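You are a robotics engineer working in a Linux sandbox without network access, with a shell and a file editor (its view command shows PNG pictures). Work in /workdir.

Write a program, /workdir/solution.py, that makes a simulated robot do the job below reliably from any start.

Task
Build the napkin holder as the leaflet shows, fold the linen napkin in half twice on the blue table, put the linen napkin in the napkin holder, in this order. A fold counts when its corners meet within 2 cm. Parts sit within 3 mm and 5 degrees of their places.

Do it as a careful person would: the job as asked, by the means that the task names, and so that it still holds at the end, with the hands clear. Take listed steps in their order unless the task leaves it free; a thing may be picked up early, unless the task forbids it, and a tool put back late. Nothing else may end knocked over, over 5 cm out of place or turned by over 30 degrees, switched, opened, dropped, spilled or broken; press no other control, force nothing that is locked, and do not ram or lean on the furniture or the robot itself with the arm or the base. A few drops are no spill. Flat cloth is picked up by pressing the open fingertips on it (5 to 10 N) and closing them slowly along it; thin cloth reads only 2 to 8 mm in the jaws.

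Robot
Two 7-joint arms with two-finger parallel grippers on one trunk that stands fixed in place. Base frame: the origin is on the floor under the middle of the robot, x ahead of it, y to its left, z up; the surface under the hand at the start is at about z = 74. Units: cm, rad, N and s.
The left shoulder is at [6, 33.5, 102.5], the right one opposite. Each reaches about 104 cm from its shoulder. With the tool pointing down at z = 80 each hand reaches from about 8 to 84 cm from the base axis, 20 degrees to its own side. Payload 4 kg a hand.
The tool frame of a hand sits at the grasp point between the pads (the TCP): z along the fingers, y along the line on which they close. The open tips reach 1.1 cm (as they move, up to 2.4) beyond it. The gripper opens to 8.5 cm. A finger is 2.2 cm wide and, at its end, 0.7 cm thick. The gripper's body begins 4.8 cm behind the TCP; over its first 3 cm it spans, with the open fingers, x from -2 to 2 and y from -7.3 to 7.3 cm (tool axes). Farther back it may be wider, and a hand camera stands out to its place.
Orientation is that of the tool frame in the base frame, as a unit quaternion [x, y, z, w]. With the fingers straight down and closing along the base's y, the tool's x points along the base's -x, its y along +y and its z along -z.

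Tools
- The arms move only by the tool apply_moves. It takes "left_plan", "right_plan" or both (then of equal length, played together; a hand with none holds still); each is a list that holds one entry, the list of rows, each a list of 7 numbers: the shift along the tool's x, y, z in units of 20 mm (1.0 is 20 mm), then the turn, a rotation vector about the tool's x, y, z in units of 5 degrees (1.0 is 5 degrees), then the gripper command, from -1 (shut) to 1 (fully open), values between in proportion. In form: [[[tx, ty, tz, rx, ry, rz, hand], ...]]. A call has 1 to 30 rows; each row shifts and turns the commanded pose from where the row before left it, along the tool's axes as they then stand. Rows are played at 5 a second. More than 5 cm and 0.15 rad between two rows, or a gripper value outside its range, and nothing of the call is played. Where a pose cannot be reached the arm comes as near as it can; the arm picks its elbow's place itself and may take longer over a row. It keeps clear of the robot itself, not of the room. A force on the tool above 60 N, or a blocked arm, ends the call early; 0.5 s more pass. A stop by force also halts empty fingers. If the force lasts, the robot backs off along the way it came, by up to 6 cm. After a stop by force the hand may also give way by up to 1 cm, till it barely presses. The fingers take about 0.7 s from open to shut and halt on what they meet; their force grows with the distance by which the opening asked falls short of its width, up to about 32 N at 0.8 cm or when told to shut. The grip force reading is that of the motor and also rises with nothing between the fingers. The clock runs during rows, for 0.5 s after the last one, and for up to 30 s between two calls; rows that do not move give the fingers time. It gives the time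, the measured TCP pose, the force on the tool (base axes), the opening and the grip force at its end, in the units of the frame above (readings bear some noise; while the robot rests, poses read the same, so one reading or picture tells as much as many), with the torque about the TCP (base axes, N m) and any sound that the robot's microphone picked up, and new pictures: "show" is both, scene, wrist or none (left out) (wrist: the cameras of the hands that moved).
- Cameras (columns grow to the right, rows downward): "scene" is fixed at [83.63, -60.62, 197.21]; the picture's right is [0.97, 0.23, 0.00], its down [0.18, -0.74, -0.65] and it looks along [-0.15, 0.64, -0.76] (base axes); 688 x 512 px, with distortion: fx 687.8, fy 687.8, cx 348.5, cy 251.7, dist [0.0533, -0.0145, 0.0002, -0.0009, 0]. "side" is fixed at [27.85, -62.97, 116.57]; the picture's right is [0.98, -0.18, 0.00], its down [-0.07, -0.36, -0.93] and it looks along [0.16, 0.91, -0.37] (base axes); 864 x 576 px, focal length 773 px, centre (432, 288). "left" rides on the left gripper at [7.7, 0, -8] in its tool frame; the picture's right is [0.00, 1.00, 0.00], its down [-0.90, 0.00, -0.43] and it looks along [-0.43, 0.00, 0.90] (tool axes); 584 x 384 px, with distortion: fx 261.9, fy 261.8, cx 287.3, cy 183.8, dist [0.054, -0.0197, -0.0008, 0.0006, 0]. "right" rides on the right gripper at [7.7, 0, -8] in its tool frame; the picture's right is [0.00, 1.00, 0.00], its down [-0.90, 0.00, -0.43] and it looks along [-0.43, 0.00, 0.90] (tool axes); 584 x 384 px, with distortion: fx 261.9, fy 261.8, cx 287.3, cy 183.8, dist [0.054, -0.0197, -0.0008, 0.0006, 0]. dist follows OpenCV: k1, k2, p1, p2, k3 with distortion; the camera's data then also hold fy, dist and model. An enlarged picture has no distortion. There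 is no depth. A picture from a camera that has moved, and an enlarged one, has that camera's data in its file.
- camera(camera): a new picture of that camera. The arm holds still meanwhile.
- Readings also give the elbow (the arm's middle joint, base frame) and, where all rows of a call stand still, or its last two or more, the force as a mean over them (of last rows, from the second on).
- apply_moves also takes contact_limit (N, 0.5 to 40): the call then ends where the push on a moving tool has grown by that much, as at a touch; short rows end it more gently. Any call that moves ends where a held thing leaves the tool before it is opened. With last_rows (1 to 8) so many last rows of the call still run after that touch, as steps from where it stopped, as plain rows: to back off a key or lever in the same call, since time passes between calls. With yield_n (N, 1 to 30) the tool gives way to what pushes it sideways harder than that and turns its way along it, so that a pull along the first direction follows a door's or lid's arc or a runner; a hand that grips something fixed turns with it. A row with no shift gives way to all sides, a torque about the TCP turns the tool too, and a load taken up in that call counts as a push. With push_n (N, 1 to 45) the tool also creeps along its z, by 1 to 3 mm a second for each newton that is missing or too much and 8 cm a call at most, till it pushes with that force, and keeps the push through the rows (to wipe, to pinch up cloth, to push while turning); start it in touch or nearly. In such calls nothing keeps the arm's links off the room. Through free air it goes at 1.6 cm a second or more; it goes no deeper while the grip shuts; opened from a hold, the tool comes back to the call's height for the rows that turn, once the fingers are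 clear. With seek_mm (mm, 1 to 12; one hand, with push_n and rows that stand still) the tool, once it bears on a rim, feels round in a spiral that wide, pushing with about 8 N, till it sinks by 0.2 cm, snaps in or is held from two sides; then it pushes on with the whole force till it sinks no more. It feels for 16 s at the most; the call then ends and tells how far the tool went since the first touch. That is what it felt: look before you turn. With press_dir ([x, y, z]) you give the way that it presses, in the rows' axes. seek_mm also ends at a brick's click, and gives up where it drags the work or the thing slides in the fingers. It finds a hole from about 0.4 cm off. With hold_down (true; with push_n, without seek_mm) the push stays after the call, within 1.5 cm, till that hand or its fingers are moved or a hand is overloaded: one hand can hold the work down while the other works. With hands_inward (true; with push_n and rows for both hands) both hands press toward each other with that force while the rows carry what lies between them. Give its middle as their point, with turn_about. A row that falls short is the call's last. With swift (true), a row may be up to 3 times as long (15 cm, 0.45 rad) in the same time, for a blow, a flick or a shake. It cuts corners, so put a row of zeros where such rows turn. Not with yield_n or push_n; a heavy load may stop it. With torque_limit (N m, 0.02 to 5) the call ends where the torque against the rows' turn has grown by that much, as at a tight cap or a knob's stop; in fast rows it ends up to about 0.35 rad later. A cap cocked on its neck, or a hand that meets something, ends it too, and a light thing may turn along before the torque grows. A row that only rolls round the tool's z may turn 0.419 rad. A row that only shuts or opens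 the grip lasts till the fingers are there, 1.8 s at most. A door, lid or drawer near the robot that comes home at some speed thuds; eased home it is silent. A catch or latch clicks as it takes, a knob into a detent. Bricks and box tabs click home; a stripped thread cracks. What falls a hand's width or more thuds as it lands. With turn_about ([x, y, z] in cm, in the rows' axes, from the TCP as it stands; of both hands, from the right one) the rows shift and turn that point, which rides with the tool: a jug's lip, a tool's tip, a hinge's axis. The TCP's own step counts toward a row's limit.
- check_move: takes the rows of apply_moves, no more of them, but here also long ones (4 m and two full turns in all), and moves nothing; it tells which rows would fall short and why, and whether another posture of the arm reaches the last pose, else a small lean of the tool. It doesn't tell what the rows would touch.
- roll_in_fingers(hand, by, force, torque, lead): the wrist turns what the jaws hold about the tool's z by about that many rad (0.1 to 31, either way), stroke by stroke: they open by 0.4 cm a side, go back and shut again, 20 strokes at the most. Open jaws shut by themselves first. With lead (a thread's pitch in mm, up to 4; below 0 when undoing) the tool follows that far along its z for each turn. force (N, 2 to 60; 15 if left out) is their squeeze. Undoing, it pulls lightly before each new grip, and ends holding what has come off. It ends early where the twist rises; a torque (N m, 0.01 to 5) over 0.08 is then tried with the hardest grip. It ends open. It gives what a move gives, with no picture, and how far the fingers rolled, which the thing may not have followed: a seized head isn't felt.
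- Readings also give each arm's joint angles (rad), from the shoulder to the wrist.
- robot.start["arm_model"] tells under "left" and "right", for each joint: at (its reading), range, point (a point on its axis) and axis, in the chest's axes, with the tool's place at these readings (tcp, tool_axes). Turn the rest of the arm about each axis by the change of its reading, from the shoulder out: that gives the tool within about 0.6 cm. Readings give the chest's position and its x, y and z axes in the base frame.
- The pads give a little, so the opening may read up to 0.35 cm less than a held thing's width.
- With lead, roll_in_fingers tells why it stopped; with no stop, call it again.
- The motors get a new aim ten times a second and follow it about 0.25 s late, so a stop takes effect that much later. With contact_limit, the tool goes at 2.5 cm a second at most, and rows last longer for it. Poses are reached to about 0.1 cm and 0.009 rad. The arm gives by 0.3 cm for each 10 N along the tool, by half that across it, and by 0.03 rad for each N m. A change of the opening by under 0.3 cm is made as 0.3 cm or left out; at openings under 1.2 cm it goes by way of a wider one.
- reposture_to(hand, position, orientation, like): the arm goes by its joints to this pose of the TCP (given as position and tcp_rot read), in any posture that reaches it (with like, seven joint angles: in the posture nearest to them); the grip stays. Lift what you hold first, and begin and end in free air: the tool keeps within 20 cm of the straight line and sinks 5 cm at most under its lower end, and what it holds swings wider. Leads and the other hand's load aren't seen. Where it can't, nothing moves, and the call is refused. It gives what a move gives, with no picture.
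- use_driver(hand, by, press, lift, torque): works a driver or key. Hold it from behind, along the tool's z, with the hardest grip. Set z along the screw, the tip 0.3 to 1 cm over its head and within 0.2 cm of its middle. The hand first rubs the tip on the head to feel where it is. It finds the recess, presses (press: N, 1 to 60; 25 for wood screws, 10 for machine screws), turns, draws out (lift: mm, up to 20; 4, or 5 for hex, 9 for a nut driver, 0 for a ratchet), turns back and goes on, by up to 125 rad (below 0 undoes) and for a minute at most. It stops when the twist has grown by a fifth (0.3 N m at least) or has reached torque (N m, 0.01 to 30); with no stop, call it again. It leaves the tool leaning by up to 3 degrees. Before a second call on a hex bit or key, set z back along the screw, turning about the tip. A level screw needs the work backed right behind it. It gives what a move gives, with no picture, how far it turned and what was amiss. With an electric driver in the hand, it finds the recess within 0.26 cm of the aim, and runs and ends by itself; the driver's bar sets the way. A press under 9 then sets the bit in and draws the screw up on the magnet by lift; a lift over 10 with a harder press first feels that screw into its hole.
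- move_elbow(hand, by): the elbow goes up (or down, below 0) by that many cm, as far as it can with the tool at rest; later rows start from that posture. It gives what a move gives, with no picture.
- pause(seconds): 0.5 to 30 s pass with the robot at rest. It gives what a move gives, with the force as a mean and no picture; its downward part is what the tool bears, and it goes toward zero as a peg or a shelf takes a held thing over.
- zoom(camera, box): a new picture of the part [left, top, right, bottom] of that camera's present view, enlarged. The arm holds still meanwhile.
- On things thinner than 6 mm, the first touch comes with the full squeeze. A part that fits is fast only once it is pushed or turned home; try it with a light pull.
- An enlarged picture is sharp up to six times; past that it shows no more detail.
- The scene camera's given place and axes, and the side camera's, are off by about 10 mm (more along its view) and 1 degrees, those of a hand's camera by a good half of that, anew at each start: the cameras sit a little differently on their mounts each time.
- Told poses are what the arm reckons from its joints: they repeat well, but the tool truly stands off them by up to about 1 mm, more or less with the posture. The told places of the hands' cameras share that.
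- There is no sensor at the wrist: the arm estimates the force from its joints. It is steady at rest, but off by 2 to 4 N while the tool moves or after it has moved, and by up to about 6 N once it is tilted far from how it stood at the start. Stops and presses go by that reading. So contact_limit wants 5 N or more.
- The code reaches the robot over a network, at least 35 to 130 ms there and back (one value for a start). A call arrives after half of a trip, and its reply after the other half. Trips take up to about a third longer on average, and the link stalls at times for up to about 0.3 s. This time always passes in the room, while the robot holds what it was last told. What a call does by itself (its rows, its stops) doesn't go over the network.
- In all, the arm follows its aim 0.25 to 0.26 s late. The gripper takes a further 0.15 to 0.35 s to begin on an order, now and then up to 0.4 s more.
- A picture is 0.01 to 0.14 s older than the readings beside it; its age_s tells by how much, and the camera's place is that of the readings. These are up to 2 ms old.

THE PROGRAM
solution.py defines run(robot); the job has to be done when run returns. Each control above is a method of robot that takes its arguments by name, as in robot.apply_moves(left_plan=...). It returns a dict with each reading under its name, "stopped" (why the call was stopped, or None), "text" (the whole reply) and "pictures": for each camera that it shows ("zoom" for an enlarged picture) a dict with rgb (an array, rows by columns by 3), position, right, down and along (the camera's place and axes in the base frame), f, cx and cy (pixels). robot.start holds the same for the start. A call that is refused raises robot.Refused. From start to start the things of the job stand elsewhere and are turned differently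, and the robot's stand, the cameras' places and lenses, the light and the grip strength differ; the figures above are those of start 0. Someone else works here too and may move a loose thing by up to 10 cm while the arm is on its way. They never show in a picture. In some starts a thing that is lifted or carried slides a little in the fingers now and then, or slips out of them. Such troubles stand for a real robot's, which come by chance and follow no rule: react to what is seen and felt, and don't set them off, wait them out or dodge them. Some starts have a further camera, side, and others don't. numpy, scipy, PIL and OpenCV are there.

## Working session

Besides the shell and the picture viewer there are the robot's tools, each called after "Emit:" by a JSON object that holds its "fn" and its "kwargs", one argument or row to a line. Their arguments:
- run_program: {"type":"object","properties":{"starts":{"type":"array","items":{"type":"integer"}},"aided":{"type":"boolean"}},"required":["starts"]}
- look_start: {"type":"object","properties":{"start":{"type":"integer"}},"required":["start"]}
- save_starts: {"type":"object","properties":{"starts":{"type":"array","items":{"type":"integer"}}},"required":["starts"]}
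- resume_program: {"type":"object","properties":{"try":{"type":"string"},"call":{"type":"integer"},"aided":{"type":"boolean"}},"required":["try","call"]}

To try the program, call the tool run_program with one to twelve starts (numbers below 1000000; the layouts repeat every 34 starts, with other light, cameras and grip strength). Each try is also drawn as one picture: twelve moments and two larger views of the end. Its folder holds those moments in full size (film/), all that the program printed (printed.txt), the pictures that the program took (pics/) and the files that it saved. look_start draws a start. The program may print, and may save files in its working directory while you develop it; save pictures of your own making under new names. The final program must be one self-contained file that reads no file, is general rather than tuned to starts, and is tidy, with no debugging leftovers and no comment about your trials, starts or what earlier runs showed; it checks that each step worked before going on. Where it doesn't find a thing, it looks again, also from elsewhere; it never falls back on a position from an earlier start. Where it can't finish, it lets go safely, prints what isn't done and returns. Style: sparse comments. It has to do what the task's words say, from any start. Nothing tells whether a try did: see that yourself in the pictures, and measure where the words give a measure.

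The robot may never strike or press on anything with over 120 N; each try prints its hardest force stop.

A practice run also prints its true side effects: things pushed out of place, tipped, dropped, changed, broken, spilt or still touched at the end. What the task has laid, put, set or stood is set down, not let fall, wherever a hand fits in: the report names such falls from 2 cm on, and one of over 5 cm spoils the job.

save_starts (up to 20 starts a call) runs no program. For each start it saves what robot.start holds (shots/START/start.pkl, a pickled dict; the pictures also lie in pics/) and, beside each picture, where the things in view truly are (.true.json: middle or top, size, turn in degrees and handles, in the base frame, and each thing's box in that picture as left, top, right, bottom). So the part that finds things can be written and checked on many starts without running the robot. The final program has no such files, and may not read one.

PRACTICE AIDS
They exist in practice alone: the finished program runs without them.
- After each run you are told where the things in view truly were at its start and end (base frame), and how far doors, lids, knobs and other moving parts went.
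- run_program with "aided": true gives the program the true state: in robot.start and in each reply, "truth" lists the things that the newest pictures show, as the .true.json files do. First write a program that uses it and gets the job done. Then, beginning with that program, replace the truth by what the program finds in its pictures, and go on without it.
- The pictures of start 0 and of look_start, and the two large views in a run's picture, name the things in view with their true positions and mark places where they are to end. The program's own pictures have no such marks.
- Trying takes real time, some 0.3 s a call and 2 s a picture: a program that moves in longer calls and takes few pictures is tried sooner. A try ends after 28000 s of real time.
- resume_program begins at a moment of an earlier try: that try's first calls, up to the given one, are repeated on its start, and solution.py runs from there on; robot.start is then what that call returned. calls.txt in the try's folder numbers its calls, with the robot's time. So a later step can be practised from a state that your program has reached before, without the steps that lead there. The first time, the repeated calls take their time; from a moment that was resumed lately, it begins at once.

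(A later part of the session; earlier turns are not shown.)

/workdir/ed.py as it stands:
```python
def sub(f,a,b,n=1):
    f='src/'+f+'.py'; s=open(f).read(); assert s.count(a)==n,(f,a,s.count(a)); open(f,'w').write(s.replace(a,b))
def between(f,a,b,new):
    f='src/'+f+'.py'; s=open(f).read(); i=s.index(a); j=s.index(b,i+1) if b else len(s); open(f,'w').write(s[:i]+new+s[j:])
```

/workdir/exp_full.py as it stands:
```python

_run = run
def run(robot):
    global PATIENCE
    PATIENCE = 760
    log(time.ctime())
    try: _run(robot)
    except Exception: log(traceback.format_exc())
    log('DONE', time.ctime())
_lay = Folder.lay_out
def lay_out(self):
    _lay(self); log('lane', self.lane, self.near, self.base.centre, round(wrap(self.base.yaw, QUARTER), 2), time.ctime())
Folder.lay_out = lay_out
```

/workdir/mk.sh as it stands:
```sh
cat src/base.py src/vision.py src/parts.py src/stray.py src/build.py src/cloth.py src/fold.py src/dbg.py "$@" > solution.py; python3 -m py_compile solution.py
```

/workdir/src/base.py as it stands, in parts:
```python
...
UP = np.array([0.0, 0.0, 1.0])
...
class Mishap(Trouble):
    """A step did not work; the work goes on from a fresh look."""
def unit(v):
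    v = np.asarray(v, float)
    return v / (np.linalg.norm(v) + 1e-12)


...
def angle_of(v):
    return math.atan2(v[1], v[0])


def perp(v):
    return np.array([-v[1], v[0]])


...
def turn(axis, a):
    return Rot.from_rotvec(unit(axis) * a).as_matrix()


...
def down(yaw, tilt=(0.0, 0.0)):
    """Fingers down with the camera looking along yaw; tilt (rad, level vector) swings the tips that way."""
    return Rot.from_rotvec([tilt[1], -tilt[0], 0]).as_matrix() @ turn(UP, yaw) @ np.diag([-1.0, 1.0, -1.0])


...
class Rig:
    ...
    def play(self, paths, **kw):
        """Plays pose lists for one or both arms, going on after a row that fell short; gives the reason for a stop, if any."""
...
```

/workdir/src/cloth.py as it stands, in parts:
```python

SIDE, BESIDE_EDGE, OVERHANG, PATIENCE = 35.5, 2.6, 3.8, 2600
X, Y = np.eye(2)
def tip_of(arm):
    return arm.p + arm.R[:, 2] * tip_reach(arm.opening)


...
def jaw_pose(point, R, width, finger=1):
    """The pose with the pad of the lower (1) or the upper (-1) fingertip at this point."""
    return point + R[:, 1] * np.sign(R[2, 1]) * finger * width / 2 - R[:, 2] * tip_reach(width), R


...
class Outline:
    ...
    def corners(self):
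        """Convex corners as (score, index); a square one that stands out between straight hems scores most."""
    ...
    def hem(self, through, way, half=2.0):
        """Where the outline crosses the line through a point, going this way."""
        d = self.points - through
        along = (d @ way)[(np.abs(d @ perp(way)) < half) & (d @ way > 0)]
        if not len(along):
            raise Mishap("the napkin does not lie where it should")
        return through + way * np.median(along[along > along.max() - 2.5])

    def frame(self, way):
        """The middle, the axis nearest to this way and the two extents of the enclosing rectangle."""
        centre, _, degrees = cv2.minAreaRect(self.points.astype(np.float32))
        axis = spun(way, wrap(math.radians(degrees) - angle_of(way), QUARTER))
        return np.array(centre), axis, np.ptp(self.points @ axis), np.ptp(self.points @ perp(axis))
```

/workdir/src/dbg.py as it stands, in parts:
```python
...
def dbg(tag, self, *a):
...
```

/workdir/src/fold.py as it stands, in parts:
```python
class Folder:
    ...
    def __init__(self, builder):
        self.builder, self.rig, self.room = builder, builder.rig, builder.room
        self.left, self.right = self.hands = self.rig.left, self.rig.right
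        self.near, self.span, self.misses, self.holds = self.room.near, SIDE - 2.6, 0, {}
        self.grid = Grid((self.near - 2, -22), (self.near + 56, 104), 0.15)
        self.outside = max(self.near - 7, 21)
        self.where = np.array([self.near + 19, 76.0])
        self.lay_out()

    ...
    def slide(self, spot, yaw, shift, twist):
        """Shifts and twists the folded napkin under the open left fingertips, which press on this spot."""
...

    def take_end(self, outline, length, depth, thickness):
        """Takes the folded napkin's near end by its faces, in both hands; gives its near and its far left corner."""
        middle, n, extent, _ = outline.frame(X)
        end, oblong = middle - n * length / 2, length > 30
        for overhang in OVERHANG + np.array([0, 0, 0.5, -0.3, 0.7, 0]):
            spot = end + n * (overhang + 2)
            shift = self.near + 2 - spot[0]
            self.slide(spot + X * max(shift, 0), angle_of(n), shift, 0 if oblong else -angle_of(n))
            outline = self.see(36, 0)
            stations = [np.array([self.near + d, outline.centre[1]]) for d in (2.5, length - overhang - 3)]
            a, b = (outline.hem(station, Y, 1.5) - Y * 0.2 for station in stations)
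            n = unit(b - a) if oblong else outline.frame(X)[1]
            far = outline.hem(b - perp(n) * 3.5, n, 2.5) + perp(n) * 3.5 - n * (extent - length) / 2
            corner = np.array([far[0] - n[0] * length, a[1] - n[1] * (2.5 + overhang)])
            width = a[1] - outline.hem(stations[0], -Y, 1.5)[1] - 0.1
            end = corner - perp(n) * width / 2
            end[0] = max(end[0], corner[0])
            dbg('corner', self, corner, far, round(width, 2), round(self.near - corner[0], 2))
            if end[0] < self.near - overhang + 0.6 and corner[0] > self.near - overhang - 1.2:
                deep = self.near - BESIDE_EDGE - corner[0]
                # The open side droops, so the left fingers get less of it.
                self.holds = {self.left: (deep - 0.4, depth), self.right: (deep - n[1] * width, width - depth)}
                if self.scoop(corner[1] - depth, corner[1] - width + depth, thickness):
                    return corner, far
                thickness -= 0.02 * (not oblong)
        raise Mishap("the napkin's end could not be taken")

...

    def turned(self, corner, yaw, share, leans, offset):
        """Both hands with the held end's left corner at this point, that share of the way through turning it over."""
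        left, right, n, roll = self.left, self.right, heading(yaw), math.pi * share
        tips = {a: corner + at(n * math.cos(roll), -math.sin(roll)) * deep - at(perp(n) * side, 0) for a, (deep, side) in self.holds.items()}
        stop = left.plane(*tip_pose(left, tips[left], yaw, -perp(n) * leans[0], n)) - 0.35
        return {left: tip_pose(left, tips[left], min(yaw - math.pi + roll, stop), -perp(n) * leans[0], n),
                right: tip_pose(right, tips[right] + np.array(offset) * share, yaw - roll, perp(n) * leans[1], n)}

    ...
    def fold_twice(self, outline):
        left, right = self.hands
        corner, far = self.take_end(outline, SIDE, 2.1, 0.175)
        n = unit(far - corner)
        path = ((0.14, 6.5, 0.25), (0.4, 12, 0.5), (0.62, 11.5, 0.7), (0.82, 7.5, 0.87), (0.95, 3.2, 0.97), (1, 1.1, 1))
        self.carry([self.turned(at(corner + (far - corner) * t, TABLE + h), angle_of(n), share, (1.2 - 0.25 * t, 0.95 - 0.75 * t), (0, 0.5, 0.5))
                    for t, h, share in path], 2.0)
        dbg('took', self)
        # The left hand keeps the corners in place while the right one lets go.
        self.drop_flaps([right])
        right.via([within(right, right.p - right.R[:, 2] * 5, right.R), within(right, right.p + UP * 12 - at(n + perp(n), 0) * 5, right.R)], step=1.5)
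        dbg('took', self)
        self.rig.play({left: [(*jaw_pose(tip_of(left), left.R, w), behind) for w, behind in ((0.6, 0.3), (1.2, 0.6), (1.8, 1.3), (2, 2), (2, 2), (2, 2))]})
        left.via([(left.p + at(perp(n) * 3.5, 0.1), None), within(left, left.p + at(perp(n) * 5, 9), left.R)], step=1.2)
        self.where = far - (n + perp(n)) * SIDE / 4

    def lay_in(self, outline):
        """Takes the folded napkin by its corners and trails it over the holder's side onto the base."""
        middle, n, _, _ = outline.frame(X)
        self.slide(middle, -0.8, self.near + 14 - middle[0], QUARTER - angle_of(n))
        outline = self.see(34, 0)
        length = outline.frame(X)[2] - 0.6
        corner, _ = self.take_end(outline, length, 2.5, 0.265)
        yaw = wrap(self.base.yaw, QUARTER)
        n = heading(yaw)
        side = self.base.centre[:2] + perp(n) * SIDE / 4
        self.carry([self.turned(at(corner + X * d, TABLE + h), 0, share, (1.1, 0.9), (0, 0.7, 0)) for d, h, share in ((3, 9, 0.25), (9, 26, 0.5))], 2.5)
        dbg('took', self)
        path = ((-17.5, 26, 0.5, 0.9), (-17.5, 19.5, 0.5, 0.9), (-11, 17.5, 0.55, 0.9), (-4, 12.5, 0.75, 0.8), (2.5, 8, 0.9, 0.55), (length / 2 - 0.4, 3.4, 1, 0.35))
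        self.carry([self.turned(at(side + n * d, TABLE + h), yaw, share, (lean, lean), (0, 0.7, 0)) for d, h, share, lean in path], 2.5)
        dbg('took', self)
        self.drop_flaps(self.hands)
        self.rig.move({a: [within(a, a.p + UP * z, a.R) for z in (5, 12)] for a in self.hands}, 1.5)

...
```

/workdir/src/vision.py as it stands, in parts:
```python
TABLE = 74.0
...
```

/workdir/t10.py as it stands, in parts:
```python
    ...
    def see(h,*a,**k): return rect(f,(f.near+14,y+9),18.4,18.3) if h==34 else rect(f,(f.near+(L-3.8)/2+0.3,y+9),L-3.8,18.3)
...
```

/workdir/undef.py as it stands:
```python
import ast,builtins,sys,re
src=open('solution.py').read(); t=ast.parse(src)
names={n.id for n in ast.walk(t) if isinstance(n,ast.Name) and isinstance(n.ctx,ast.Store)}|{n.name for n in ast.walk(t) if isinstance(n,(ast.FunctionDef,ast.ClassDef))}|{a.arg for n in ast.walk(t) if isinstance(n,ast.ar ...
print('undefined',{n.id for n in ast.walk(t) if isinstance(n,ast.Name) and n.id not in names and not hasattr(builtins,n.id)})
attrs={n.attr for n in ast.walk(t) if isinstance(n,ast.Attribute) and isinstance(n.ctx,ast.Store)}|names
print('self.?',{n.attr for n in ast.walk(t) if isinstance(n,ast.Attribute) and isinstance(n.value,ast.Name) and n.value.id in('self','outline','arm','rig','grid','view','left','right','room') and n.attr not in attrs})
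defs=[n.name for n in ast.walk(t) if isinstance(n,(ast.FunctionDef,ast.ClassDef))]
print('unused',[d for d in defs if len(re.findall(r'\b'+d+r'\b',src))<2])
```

```bash
cd /workdir; cat src/parts.py
```

```text
class Box:
    def __init__(self, size, centre, axes):
        self.size, self.centre, self.axes = size, np.asarray(centre, float), axes

    yaw = property(lambda self: angle_of(self.axes[:, 0]))
    up = property(lambda self: int(np.argmax(np.abs(self.axes[2]))))

    def points(self, local):
        return self.centre + np.asarray(local, float) @ self.axes.T

    def shifted(self, x):
        """The box after a level move (x, y, yaw)."""
        return Box(self.size, self.centre + at(x, 0), turn(UP, x[2]) @ self.axes)

    def moved(self, x):
        return Box(self.size, self.centre + x[:3], Rot.from_rotvec(x[3:]).as_matrix() @ self.axes)

    def resting(self, floor):
        """The box laid level on its lowest face, at this height."""
        v = self.axes[:, self.up] * np.sign(self.axes[2, self.up])
        return Box(self.size, at(self.centre, floor + self.size[self.up] / 2), turn(np.cross(v, UP), math.acos(min(v[2], 1))) @ self.axes)

    def upright(self):
        return Box(self.size, self.centre, turn(UP, self.yaw))

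    def spine(self):
        return self.points(np.linspace(-0.5, 0.5, 15)[:, None] * self.size * (self.size == self.size.max()))

    def corners(self):
        return self.points(np.array(list(np.ndindex(2, 2, 2))) * self.size - self.size / 2)

    def footprint(self):
        return cv2.convexHull(self.corners()[:, :2].astype(np.float32))[:, 0]

    def gap(self, P):
        outside = np.abs((np.asarray(P, float) - self.centre) @ self.axes) - self.size / 2
        return np.linalg.norm(np.maximum(outside, 0), axis=-1) + np.minimum(outside.max(-1), 0)

    def outline(self, view, inner=False):
        """Points on the outline, or on all edges, as the view sees them, with the edge's direction and the way inward."""
        eye, half, e, out = (view.pos - self.centre) @ self.axes, self.size / 2, np.eye(3), []
        for k, i, j in ((0, 1, 2), (1, 2, 0), (2, 0, 1)):
            for a, b in ((1, 1), (1, -1), (-1, 1), (-1, -1)):
                if 0 < int(a * eye[i] > half[i]) + int(b * eye[j] > half[j]) < 2 + inner:
                    edge = a * half[i] * e[i] + b * half[j] * e[j]
                    out += [(edge + t * e[k], e[k], -edge) for t in np.linspace(0.25 - half[k], half[k] - 0.25, 5 + int(half[k]))]
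        return np.array(out)


HOLES = [(a * SOCKET, b * SOCKET) for a in (1, -1) for b in (1, -1)]
GROOVES = [(0, SOCKET), (0, -SOCKET), (-SOCKET, 0)]


def top_marks(sockets):
    """Points on the rims of the base and of these sockets, in the base's frame, whose +x is the open side."""
    out = []
    for c in [(0, 0)] + sockets:
        size = (2.02, 2.02) if all(c) else (21.23, 1.25) if c[1] else (1.25, 21.23) if c[0] else BASE[:2]
        for n in np.array([(1, 0), (-1, 0), (0, 1), (0, -1)]):
            across, along = np.abs(n) @ size, np.abs(perp(n)) @ size
            out += [(at(c + n * across / 2 + perp(n) * t, BASE[2] / 2 - CHAMFER), at(perp(n), 0), at(n if any(c) else -n, 0))
                    for t in np.linspace(0.35 - along / 2, along / 2 - 0.35, 5 + int(along / 2))]
    return np.array(out)


class Edges:
    """For marks on a box, the nearest places in a picture where the image rises in the marks' direction."""

    def __init__(self, view, box, marks, image, span, least, hidden_by=()):
        P, along, inward = box.points(marks[:, 0]), marks[:, 1] @ box.axes.T, marks[:, 2] @ box.axes.T
        uv = view.project(P)
        t = view.project(P + 0.05 * along) - uv
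        n = np.stack([-t[:, 1], t[:, 0]], 1) / (np.linalg.norm(t, axis=1, keepdims=True) + 1e-9)
        n *= np.sign(np.sum(n * (view.project(P + 0.05 * inward) - uv), 1))[:, None]
        s = np.arange(-span - 1, span + 1.01, 0.5)
        line = uv[:, None] + s[None, :, None] * n[:, None]
        profile = view.sample(image, line)
        rise = profile[:, 4:] - profile[:, :-4]
        if rise.ndim == 3:
            rise = np.linalg.norm(rise, axis=2)
        k = np.clip(np.argmax(rise * (1 - 0.3 * (s[2:-2] / span) ** 2), 1), 1, rise.shape[1] - 2)
        a, b, c = (rise[np.arange(len(k)), k + d] for d in (-1, 0, 1))
        offset = s[2:-2][k] + 0.25 * np.clip((a - c) / np.minimum(a - 2 * b + c, -1e-6), -2, 2)
        visible = view.sample(view.free, line[:, [0, -1]]).min(1) > 0.99
        for other in hidden_by:
            visible &= ~view.covers(other, uv)
        ok = visible & (b > least)
        self.view, self.count = view, int(visible.sum())
        self.local, self.uv, self.n = marks[ok, 0], (uv + offset[:, None] * n)[ok], n[ok]

    def errors(self, box):
        return np.sum((self.view.project(box.points(self.local)) - self.uv) * self.n, 1)


def fit(model, prior, find, spans):
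    """Fits model(x), a box, to the edges that find(box, span) gives; returns it and the share of edges that agree."""
    x = np.zeros(len(prior))
    for span in spans:
        edges = find(model(x), span)

        def errors(x):
            box = model(x)
            return np.concatenate([e.errors(box) for e in edges] + [x / prior])
        x = optimize.least_squares(errors, x, loss="cauchy", f_scale=max(span / 4, 0.6), x_scale=prior, max_nfev=12).x
    agree = np.sum(np.abs(errors(x)[:-len(x)]) < 1.5)
    return model(x), agree / max(sum(e.count for e in edges), 12)


def outline_edges(views, box, span, hidden_by=()):
    return [Edges(v, box, box.outline(v), v.tint, span, 5, hidden_by) for v in views]


def base_edges(views, base, span, sockets, hidden_by=()):
    if span > 5:
        return outline_edges(views, base, span, hidden_by)
    return [Edges(v, base, top_marks(sockets), v.shade, span, 1.2, hidden_by) for v in views]


def holder_edges(views, base, parts, span):
    """The edges of the complete holder, as marks on its base: first its outline alone, then the tops of its parts too."""
    edges = []
    for v, box in itertools.product(views, [base] + parts):
        others = [o for o in [base] + parts if o is not box]
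        fine = span <= 5 and box is not base
        marks = box.outline(v, fine) @ box.axes.T @ base.axes + np.outer((1, 0, 0), (box.centre - base.centre) @ base.axes)
        if fine:
            edges.append(Edges(v, base, marks[marks[:, 0, 2] > BASE[2] + 1], v.colour, span, 0.7))
        else:
            edges.append(Edges(v, base, marks, v.tint, span, 5, others))
    return edges


def match(grid, image, length, width, margin, angles):
    """For each cell, how well a rectangle there covers the image and leaves its margin free, and at which angle."""
    n = math.ceil((math.hypot(length, width) / 2 + margin + 0.5) / grid.cell)
    xy = np.stack(np.mgrid[-n:n + 1, -n:n + 1], -1) * grid.cell
    scores = []
    for a in angles:
        out = np.maximum(np.abs(xy @ heading(a)) - length / 2, np.abs(xy @ perp(heading(a))) - width / 2)
        inside, ring = np.clip(-out / grid.cell, 0, 1), (out > 0.4) & (out < 0.4 + margin)
        scores.append(cv2.filter2D(image, -1, inside / inside.sum() - 0.6 * ring / ring.sum(), borderType=cv2.BORDER_CONSTANT))
    return np.max(scores, 0), np.asarray(angles)[np.argmax(scores, 0)]


def spot_base(views):
    """The base as a wooden square with blue around it, or None."""
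    grid = Grid((15, -30), (95, 70), 0.4)
    layers = [grid.seen(v, np.clip((v.warm - 0.1) / 0.15, -1, 1), BASE_TOP) for v in views]
    wood = sum(m * ok for m, ok in layers) / np.maximum(sum(ok for _, ok in layers), 1).astype(np.float32)
    score, angle = match(grid, wood, BASE[0], BASE[1], 1.5, np.radians(np.arange(0, 90, 3)))
    k = np.unravel_index(np.argmax(score), score.shape)
    return Box(BASE, at(grid.xy[k], TABLE + BASE[2] / 2), turn(UP, angle[k])) if score[k] > 0.8 else None


def face_open_side(views, base):
    """Turns the base's frame so that +x is the side without a groove."""
    def contrast(box):
        t = np.linspace(-9, 9, 19)
        groove, board = (box.points(np.c_[np.full(19, x), t, np.full(19, 0.8)]) for x in (SOCKET, SOCKET - 2))
        seen = [v.sample(v.free, v.project(groove)) > 0.99 for v in views]
        steps = np.concatenate([(v.sample(v.shade, v.project(board)) - v.sample(v.shade, v.project(groove)))[ok] for v, ok in zip(views, seen)])
        return np.median(np.abs(steps)) if len(steps) else np.inf
    return min((base.shifted((0, 0, k * math.pi / 2)) for k in range(4)), key=contrast)


def calibrate(groups, base):
    """Fits the base together with the mounting error of each group's camera."""
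    prior = np.array([3, 3, 0.3] + [0.7, 0.7, 0.7, 0.02, 0.02, 0.02] * len(groups))
    views = sum(groups, [])

    def model(x, start):
        for k, group in enumerate(groups):
            for v in group:
                v.mount(fixes[k] + x[3 + 6 * k:9 + 6 * k])
        model.x = x
        return start.shifted(x)
    fixes = np.zeros((len(groups), 6))
    base, _ = fit(lambda x: model(x, base), prior, lambda b, span: outline_edges(views, b, span), (18, 10, 6))
    fixes = fixes + model.x[3:].reshape(-1, 6)
    base = face_open_side(views, base)
    base, share = fit(lambda x: model(x, base), prior, lambda b, span: base_edges(views, b, span, HOLES + GROOVES), (4, 2, 2))
    return base, fixes + model.x[3:].reshape(-1, 6), share


def occupied(grid, views, heights):
    """From -1 to 1: whether something other than the blue top fills these heights over each cell in every view."""
    layers = [grid.seen(v, v.thing, TABLE + z) for v in views for z in heights]
    lowest = np.sort([np.where(ok, m, 1) for m, ok in layers], 0)[:len(heights)].mean(0)
    return np.where(sum(ok for _, ok in layers) > len(heights), lowest, -1).astype(np.float32)


def settle(views, box, spans=(6, 3, 2), hidden_by=()):
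    return fit(box.shifted, np.array([1.5, 1.5, 0.5]), lambda b, span: outline_edges(views, b, span, hidden_by), spans)


def spot_parts(grid, views, allowed, size, axes):
    """Boxes of this size and attitude that rest on the table, the best seen first."""
    extent, found = np.abs(axes) @ size, []
    filled = occupied(grid, views, np.linspace(0.3, extent[2] - 0.4, 3))
    score, angle = match(grid, filled, extent[0], extent[1], 0.8, np.arange(0, math.pi, 0.1 if extent[0] < 10 else 0.04))
    score[~allowed] = 0
    for _ in range(14):
        k = np.unravel_index(np.argmax(score), score.shape)
        if score[k] < 0.8:
            break
        box = Box(size, at(grid.xy[k], TABLE + extent[2] / 2), turn(UP, angle[k]) @ axes)
        box, share = settle(views, box)
        if share > 0.55 and share + score[k] > 1.8:
            found.append((share + score[k], box))
        score[grid.fill(box.footprint(), 1.2 + extent[1] / 2)] = 0
    return [box for _, box in sorted(found, key=lambda f: -f[0])]


class Room:
    """The table top, and the leaflet that leans back at its far side."""

    def __init__(self, views):
        self.grid = grid = Grid((14, -22), (96, 112), 0.3)
        votes = sum(np.where(m < -0.5, 1.01, -1) * ok for m, ok in (grid.seen(v, v.thing, TABLE) for v in views))
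        blue = largest(grid.grown(grid.grown(votes > 0, -0.7), 0.7))
        front = grid.xy[np.argmax(blue, 0), 0, 0][blue.any(0)]
        self.near = float(front[np.abs(front - np.percentile(front, 30)) < 0.5].mean()) - RIM
        self.right = float(np.percentile(grid.xy[0, np.argmax(blue, 1), 1][blue.any(1)], 20))
        self.foot, self.back = self.find_leaflet(views, blue)
        level = np.dstack([grid.xy, np.full(blue.shape, TABLE)])
        self.top = np.all((grid.xy > (self.near + 0.5, self.right)) & (grid.xy < (self.near + 64, 100)), -1) & (self.leaflet_gap(level) > 0.3)

    def find_leaflet(self, views, blue):
        """The middle of the leaflet's foot, a bright edge of known length, and the way that it leans."""
        grid = self.grid
        layers = [grid.seen(v, v.colour[..., 0].copy(), TABLE) for v in views]
        red = np.ma.median(np.ma.array([m for m, _ in layers], mask=[~ok for _, ok in layers]), 0)
        paper = np.clip((red - np.ma.median(red[blue])) / 6, 0, 1).filled(0.3).astype(np.float32)
        xy = np.stack(np.mgrid[-50:51, -90:91], -1) * grid.cell
        angles, scores = np.arange(-0.4, 0.4, 0.02), []
        for a in angles:
            deep, wide = xy @ heading(a), np.abs(xy @ perp(heading(a))) - LEAFLET / 2
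            zones = [(0, 1.5, wide < 0, 1), (0, 7, wide < 0, 1), (-1.5, 0, wide < 0, -1), (0, 2, (wide > 0) & (wide < 3), -0.4)]
            masks = [((deep > lo) & (deep < hi) & side, weight) for lo, hi, side, weight in zones]
            scores.append(cv2.filter2D(paper, -1, sum(m * w / m.sum() for m, w in masks)))
        likely = (np.abs(grid.xy[..., 0] - self.near - 44) < 14) & (np.abs(grid.xy[..., 1] - 45) < 25)
        k, i, j = np.unravel_index(np.argmax(np.array(scores) - 9 * ~likely), (len(angles), *blue.shape))
        return grid.xy[i, j], heading(angles[k])

    def leaflet_gap(self, P):
        d = np.asarray(P, float) - at(self.foot, TABLE)
        return np.max([d @ at(-0.81 * self.back, 0.59), np.abs(d[..., :2] @ perp(self.back)) - LEAFLET / 2, d[..., 2] - 27], 0)


def largest(mask):
    blobs, n = ndimage.label(mask)
    return blobs == 1 + np.argmax(np.bincount(blobs.ravel())[1:]) if n else mask
```

```bash
cd /workdir; cat > e1.py <<'EOF'
from ed import *
sub('cloth','SIDE, BESIDE_EDGE, OVERHANG, PATIENCE = 35.5, 2.6, 3.8, 2600','SIDE, PATIENCE = 35.5, 2600')
sub('fold','''        self.near, self.span, self.misses, self.holds = self.room.near, SIDE - 2.6, 0, {}
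''','''        self.near, self.span, self.beside, self.misses, self.holds = self.room.near, SIDE - 2.6, 2.9, 0, {}
''')
between('fold','    def take_end(','    def turned(','''    def take_end(self, outline, length, overhang, depth, thickness):
        """Takes the folded napkin's near end by its faces, in both hands; gives its near and its far left corner."""
        middle, n, extent, _ = outline.frame(X)
        end, oblong = middle - n * length / 2, length > 30
        for overhang in overhang + np.array([0, 0.1, 0.4, -0.2, 0.6, 0.2, 0]):
            spot = end + n * (overhang + 2)
            shift = self.near + 2 - spot[0]
            self.slide(spot + X * max(shift, 0), angle_of(n), shift, -angle_of(n))
            outline = self.see(36, 0)
            stations = [np.array([self.near + d, outline.centre[1]]) for d in (2.5, length - overhang - 3)]
            a, b = (outline.hem(station, Y, 1.5) - Y * 0.2 for station in stations)
            n = unit(b - a) if oblong else outline.frame(X)[1]
            far = outline.hem(b - perp(n) * 3.5, n, 2.5) + perp(n) * 3.5 - n * (extent - length) / 2
            corner = np.array([far[0] - n[0] * length, a[1] - n[1] * (2.5 + overhang)])
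            width = a[1] - outline.hem(stations[0], -Y, 1.5)[1] - 0.1
            end = corner - perp(n) * width / 2
            over = self.near - corner[0] - np.array([0, n[1] * width])
            dbg('corner', self, corner, far, round(width, 2), over)
            if over.min() > overhang - 0.6 and over.max() < overhang + 0.8:
                # The open side droops, so the left fingers get less of it.
                self.holds = {self.left: (over[0] - self.beside - 0.7, depth), self.right: (over[1] - self.beside, width - depth)}
                if self.scoop(corner[1] - depth, corner[1] - width + depth, thickness):
                    return corner, far
        raise Mishap("the napkin's end could not be taken")

    def scoop(self, left_y, right_y, thickness):
        """Brings a finger of each hand up under the overhang and shuts the hands; backs out again if a layer is missing."""
        hands = {self.left: (left_y, 1, -math.pi, 1.2, -4.4), self.right: (right_y, -1, 0, 0.95, -3.9)}

        def pose(arm, back, height, lean, inward, width=8):
            y, side, yaw, flat, lowest = hands[arm]
            # The left fingers point at the table's edge to get under the drooping corners.
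            inward *= arm is self.left
            R = turn(UP, 0.28 * inward) @ down(yaw, -Y * side * min(lean, flat))
            return jaw_pose(np.array([self.near - self.beside + 1.1 * inward, y + side * back, TABLE + max(height, lowest)]), R, width)

        def move(stations, *pace, **kw):
            return self.rig.move({a: [pose(a, *station) for station in stations] for a in hands}, *pace, **kw)

        def jaws(widths):
            self.rig.play({a: [(*pose(a, *way[-1], now), then) for now, then in zip(widths, widths[1:])] for a in hands})
        self.left.width = self.right.width = 8
        way = [(5.5, 14, 0.9, 0), (5.5, 1.5, 1, 0), (5.5, -5, 1, 1), (0, -5, 1, 1), (0, -0.3, 1, 1), (0, 1.2, 1.2, 0)]
        move(way[:2])
        for k in range(2, len(way)):
            if move([way[k]], 0.9, 0.06, contact_limit=14):
                dbg('bumped', self, k, self.left.force, self.right.force, tip_of(self.left), tip_of(self.right))
                self.beside = min(self.beside + 0.15, 3.4)
                break
        else:
            jaws(np.clip(8 - 0.85 * np.arange(14), 0, 8))
            dbg('took', self)
            if self.left.opening > thickness and self.right.opening > 0.1:
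                return True
            jaws(np.clip(0.85 * np.arange(14), 0, 8))
        move(way[k - 1:0:-1], 1.0, 0.08)
        move(way[:1])
        return False

''')
sub('fold','self.take_end(outline, SIDE, 2.1, 0.175)','self.take_end(outline, SIDE, 4.1, 2.1, 0.175)')
sub('fold','self.take_end(outline, length, 2.5, 0.265)','self.take_end(outline, length, 4.4, 2.5, 0.265)')
EOF
python3 e1.py; sh mk.sh exp_full.py; python3 undef.py; sed -i 's/L-3.8/L-4.3/g' t10.py; python3 t10.py 2>&1 | tail -40
```

```text
undefined set()
self.? set()
unused []
0 114 34.5 20.9 26.9 [56.6  4. ] {'Tfoldscool': 0.63, 'Tfoldscoor': 0.9, 'Tlay_scool': 0.63, 'Tlay_scoor': 0.9, 'lay_l': 1.2, 'lay_r': 1.4, 'lay_dropl': 0.5, 'lay_dropr': 0.6}
1 114 34.5 21.2 27.2 [53.2  4.3] {'lay_l': 1.2, 'lay_r': 1.4, 'lay_dropl': 0.5, 'lay_dropr': 0.6}
2 114 34.5 21.2 27.2 [53.   4.3] {'lay_l': 1.2, 'lay_r': 1.4, 'lay_dropl': 0.5, 'lay_dropr': 0.6}
3 114 29.5 21.2 27.2 [49.5  4.3] {'lay_l': 1.2, 'lay_r': 1.4, 'lay_dropl': 0.5, 'lay_dropr': 0.6}
4 114 29.5 21.2 27.2 [47.9  4.3] {'lay_l': 1.2, 'lay_r': 1.4, 'lay_dropl': 0.5, 'lay_dropr': 0.6}
5 114 34.5 20.0 26.0 [55.2  3.1] {'lay_l': 1.2, 'lay_r': 1.4, 'lay_dropl': 0.5, 'lay_dropr': 0.6}
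6 114 34.5 21.2 27.2 [52.5  4.3] {'lay_l': 1.2, 'lay_r': 1.4, 'lay_dropl': 0.5, 'lay_dropr': 0.6}
7 114 24.5 26.0 32.0 [43.5  9.1] {'S': 1.1, 'lay_l': 1.2, 'lay_r': 1.4, 'lay_dropl': 0.5, 'lay_dropr': 0.6}
8 114 34.5 21.2 27.2 [55.9  4.3] {'lay_l': 1.2, 'lay_r': 1.4, 'lay_dropl': 0.5, 'lay_dropr': 0.6}
9 114 34.5 20.0 26.0 [53.6  3.1] {'lay_l': 1.2, 'lay_r': 1.4, 'lay_dropl': 0.5, 'lay_dropr': 0.6}
10 114 29.5 23.7 29.7 [45.4  4.3] {'lay_l': 1.2, 'lay_r': 1.4, 'lay_dropl': 0.5, 'lay_dropr': 0.6}
11 116 34.5 28.8 30.0 [51.3  9.4] {'lay_l': 1.2, 'lay_r': 1.4, 'lay_dropl': 0.5, 'lay_dropr': 0.6}
12 114 34.5 20.9 26.9 [56.6  4. ] {'lay_l': 1.2, 'lay_r': 1.4, 'lay_dropl': 0.5, 'lay_dropr': 0.6}
13 114 34.5 21.2 27.2 [53.1  4.3] {'lay_l': 1.2, 'lay_r': 1.4, 'lay_dropl': 0.5, 'lay_dropr': 0.6}
14 114 34.5 21.2 27.2 [53.7  4.3] {'lay_l': 1.2, 'lay_r': 1.4, 'lay_dropl': 0.5, 'lay_dropr': 0.6}
15 114 29.5 21.2 27.2 [49.5  4.3] {'lay_l': 1.2, 'lay_r': 1.4, 'lay_dropl': 0.5, 'lay_dropr': 0.6}
16 114 29.5 21.2 27.2 [48.   4.3] {'lay_l': 1.2, 'lay_r': 1.4, 'lay_dropl': 0.5, 'lay_dropr': 0.6}
17 114 34.5 20.0 26.0 [54.4  3.1] {'lay_l': 1.2, 'lay_r': 1.4, 'lay_dropl': 0.5, 'lay_dropr': 0.6}
18 114 34.5 21.2 27.2 [53.8  4.3] {'lay_l': 1.2, 'lay_r': 1.4, 'lay_dropl': 0.5, 'lay_dropr': 0.6}
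19 114 34.5 21.2 27.2 [52.5  4.3] {'lay_l': 1.2, 'lay_r': 1.4, 'lay_dropl': 0.5, 'lay_dropr': 0.6}
20 114 34.5 21.2 27.2 [55.6  4.3] {'lay_l': 1.2, 'lay_r': 1.4, 'lay_dropl': 0.5, 'lay_dropr': 0.6}
21 114 34.5 20.0 26.0 [53.6  3.1] {'lay_l': 1.2, 'lay_r': 1.4, 'lay_dropl': 0.5, 'lay_dropr': 0.6}
22 114 24.5 26.0 32.0 [43.7  9.1] {'S': 1.1, 'lay_l': 1.2, 'lay_r': 1.4, 'lay_dropl': 0.5, 'lay_dropr': 0.6}
23 115 34.5 25.4 30.0 [54.8  8.5] {'lay_l': 1.2, 'lay_r': 1.4, 'lay_dropl': 0.5, 'lay_dropr': 0.6}
```

```bash
cd /workdir; sed -i 's/PATIENCE = 760/PATIENCE = 850/' exp_full.py; sh mk.sh exp_full.py; cp -r src src_bak_062; nproc
```

```text
2
```

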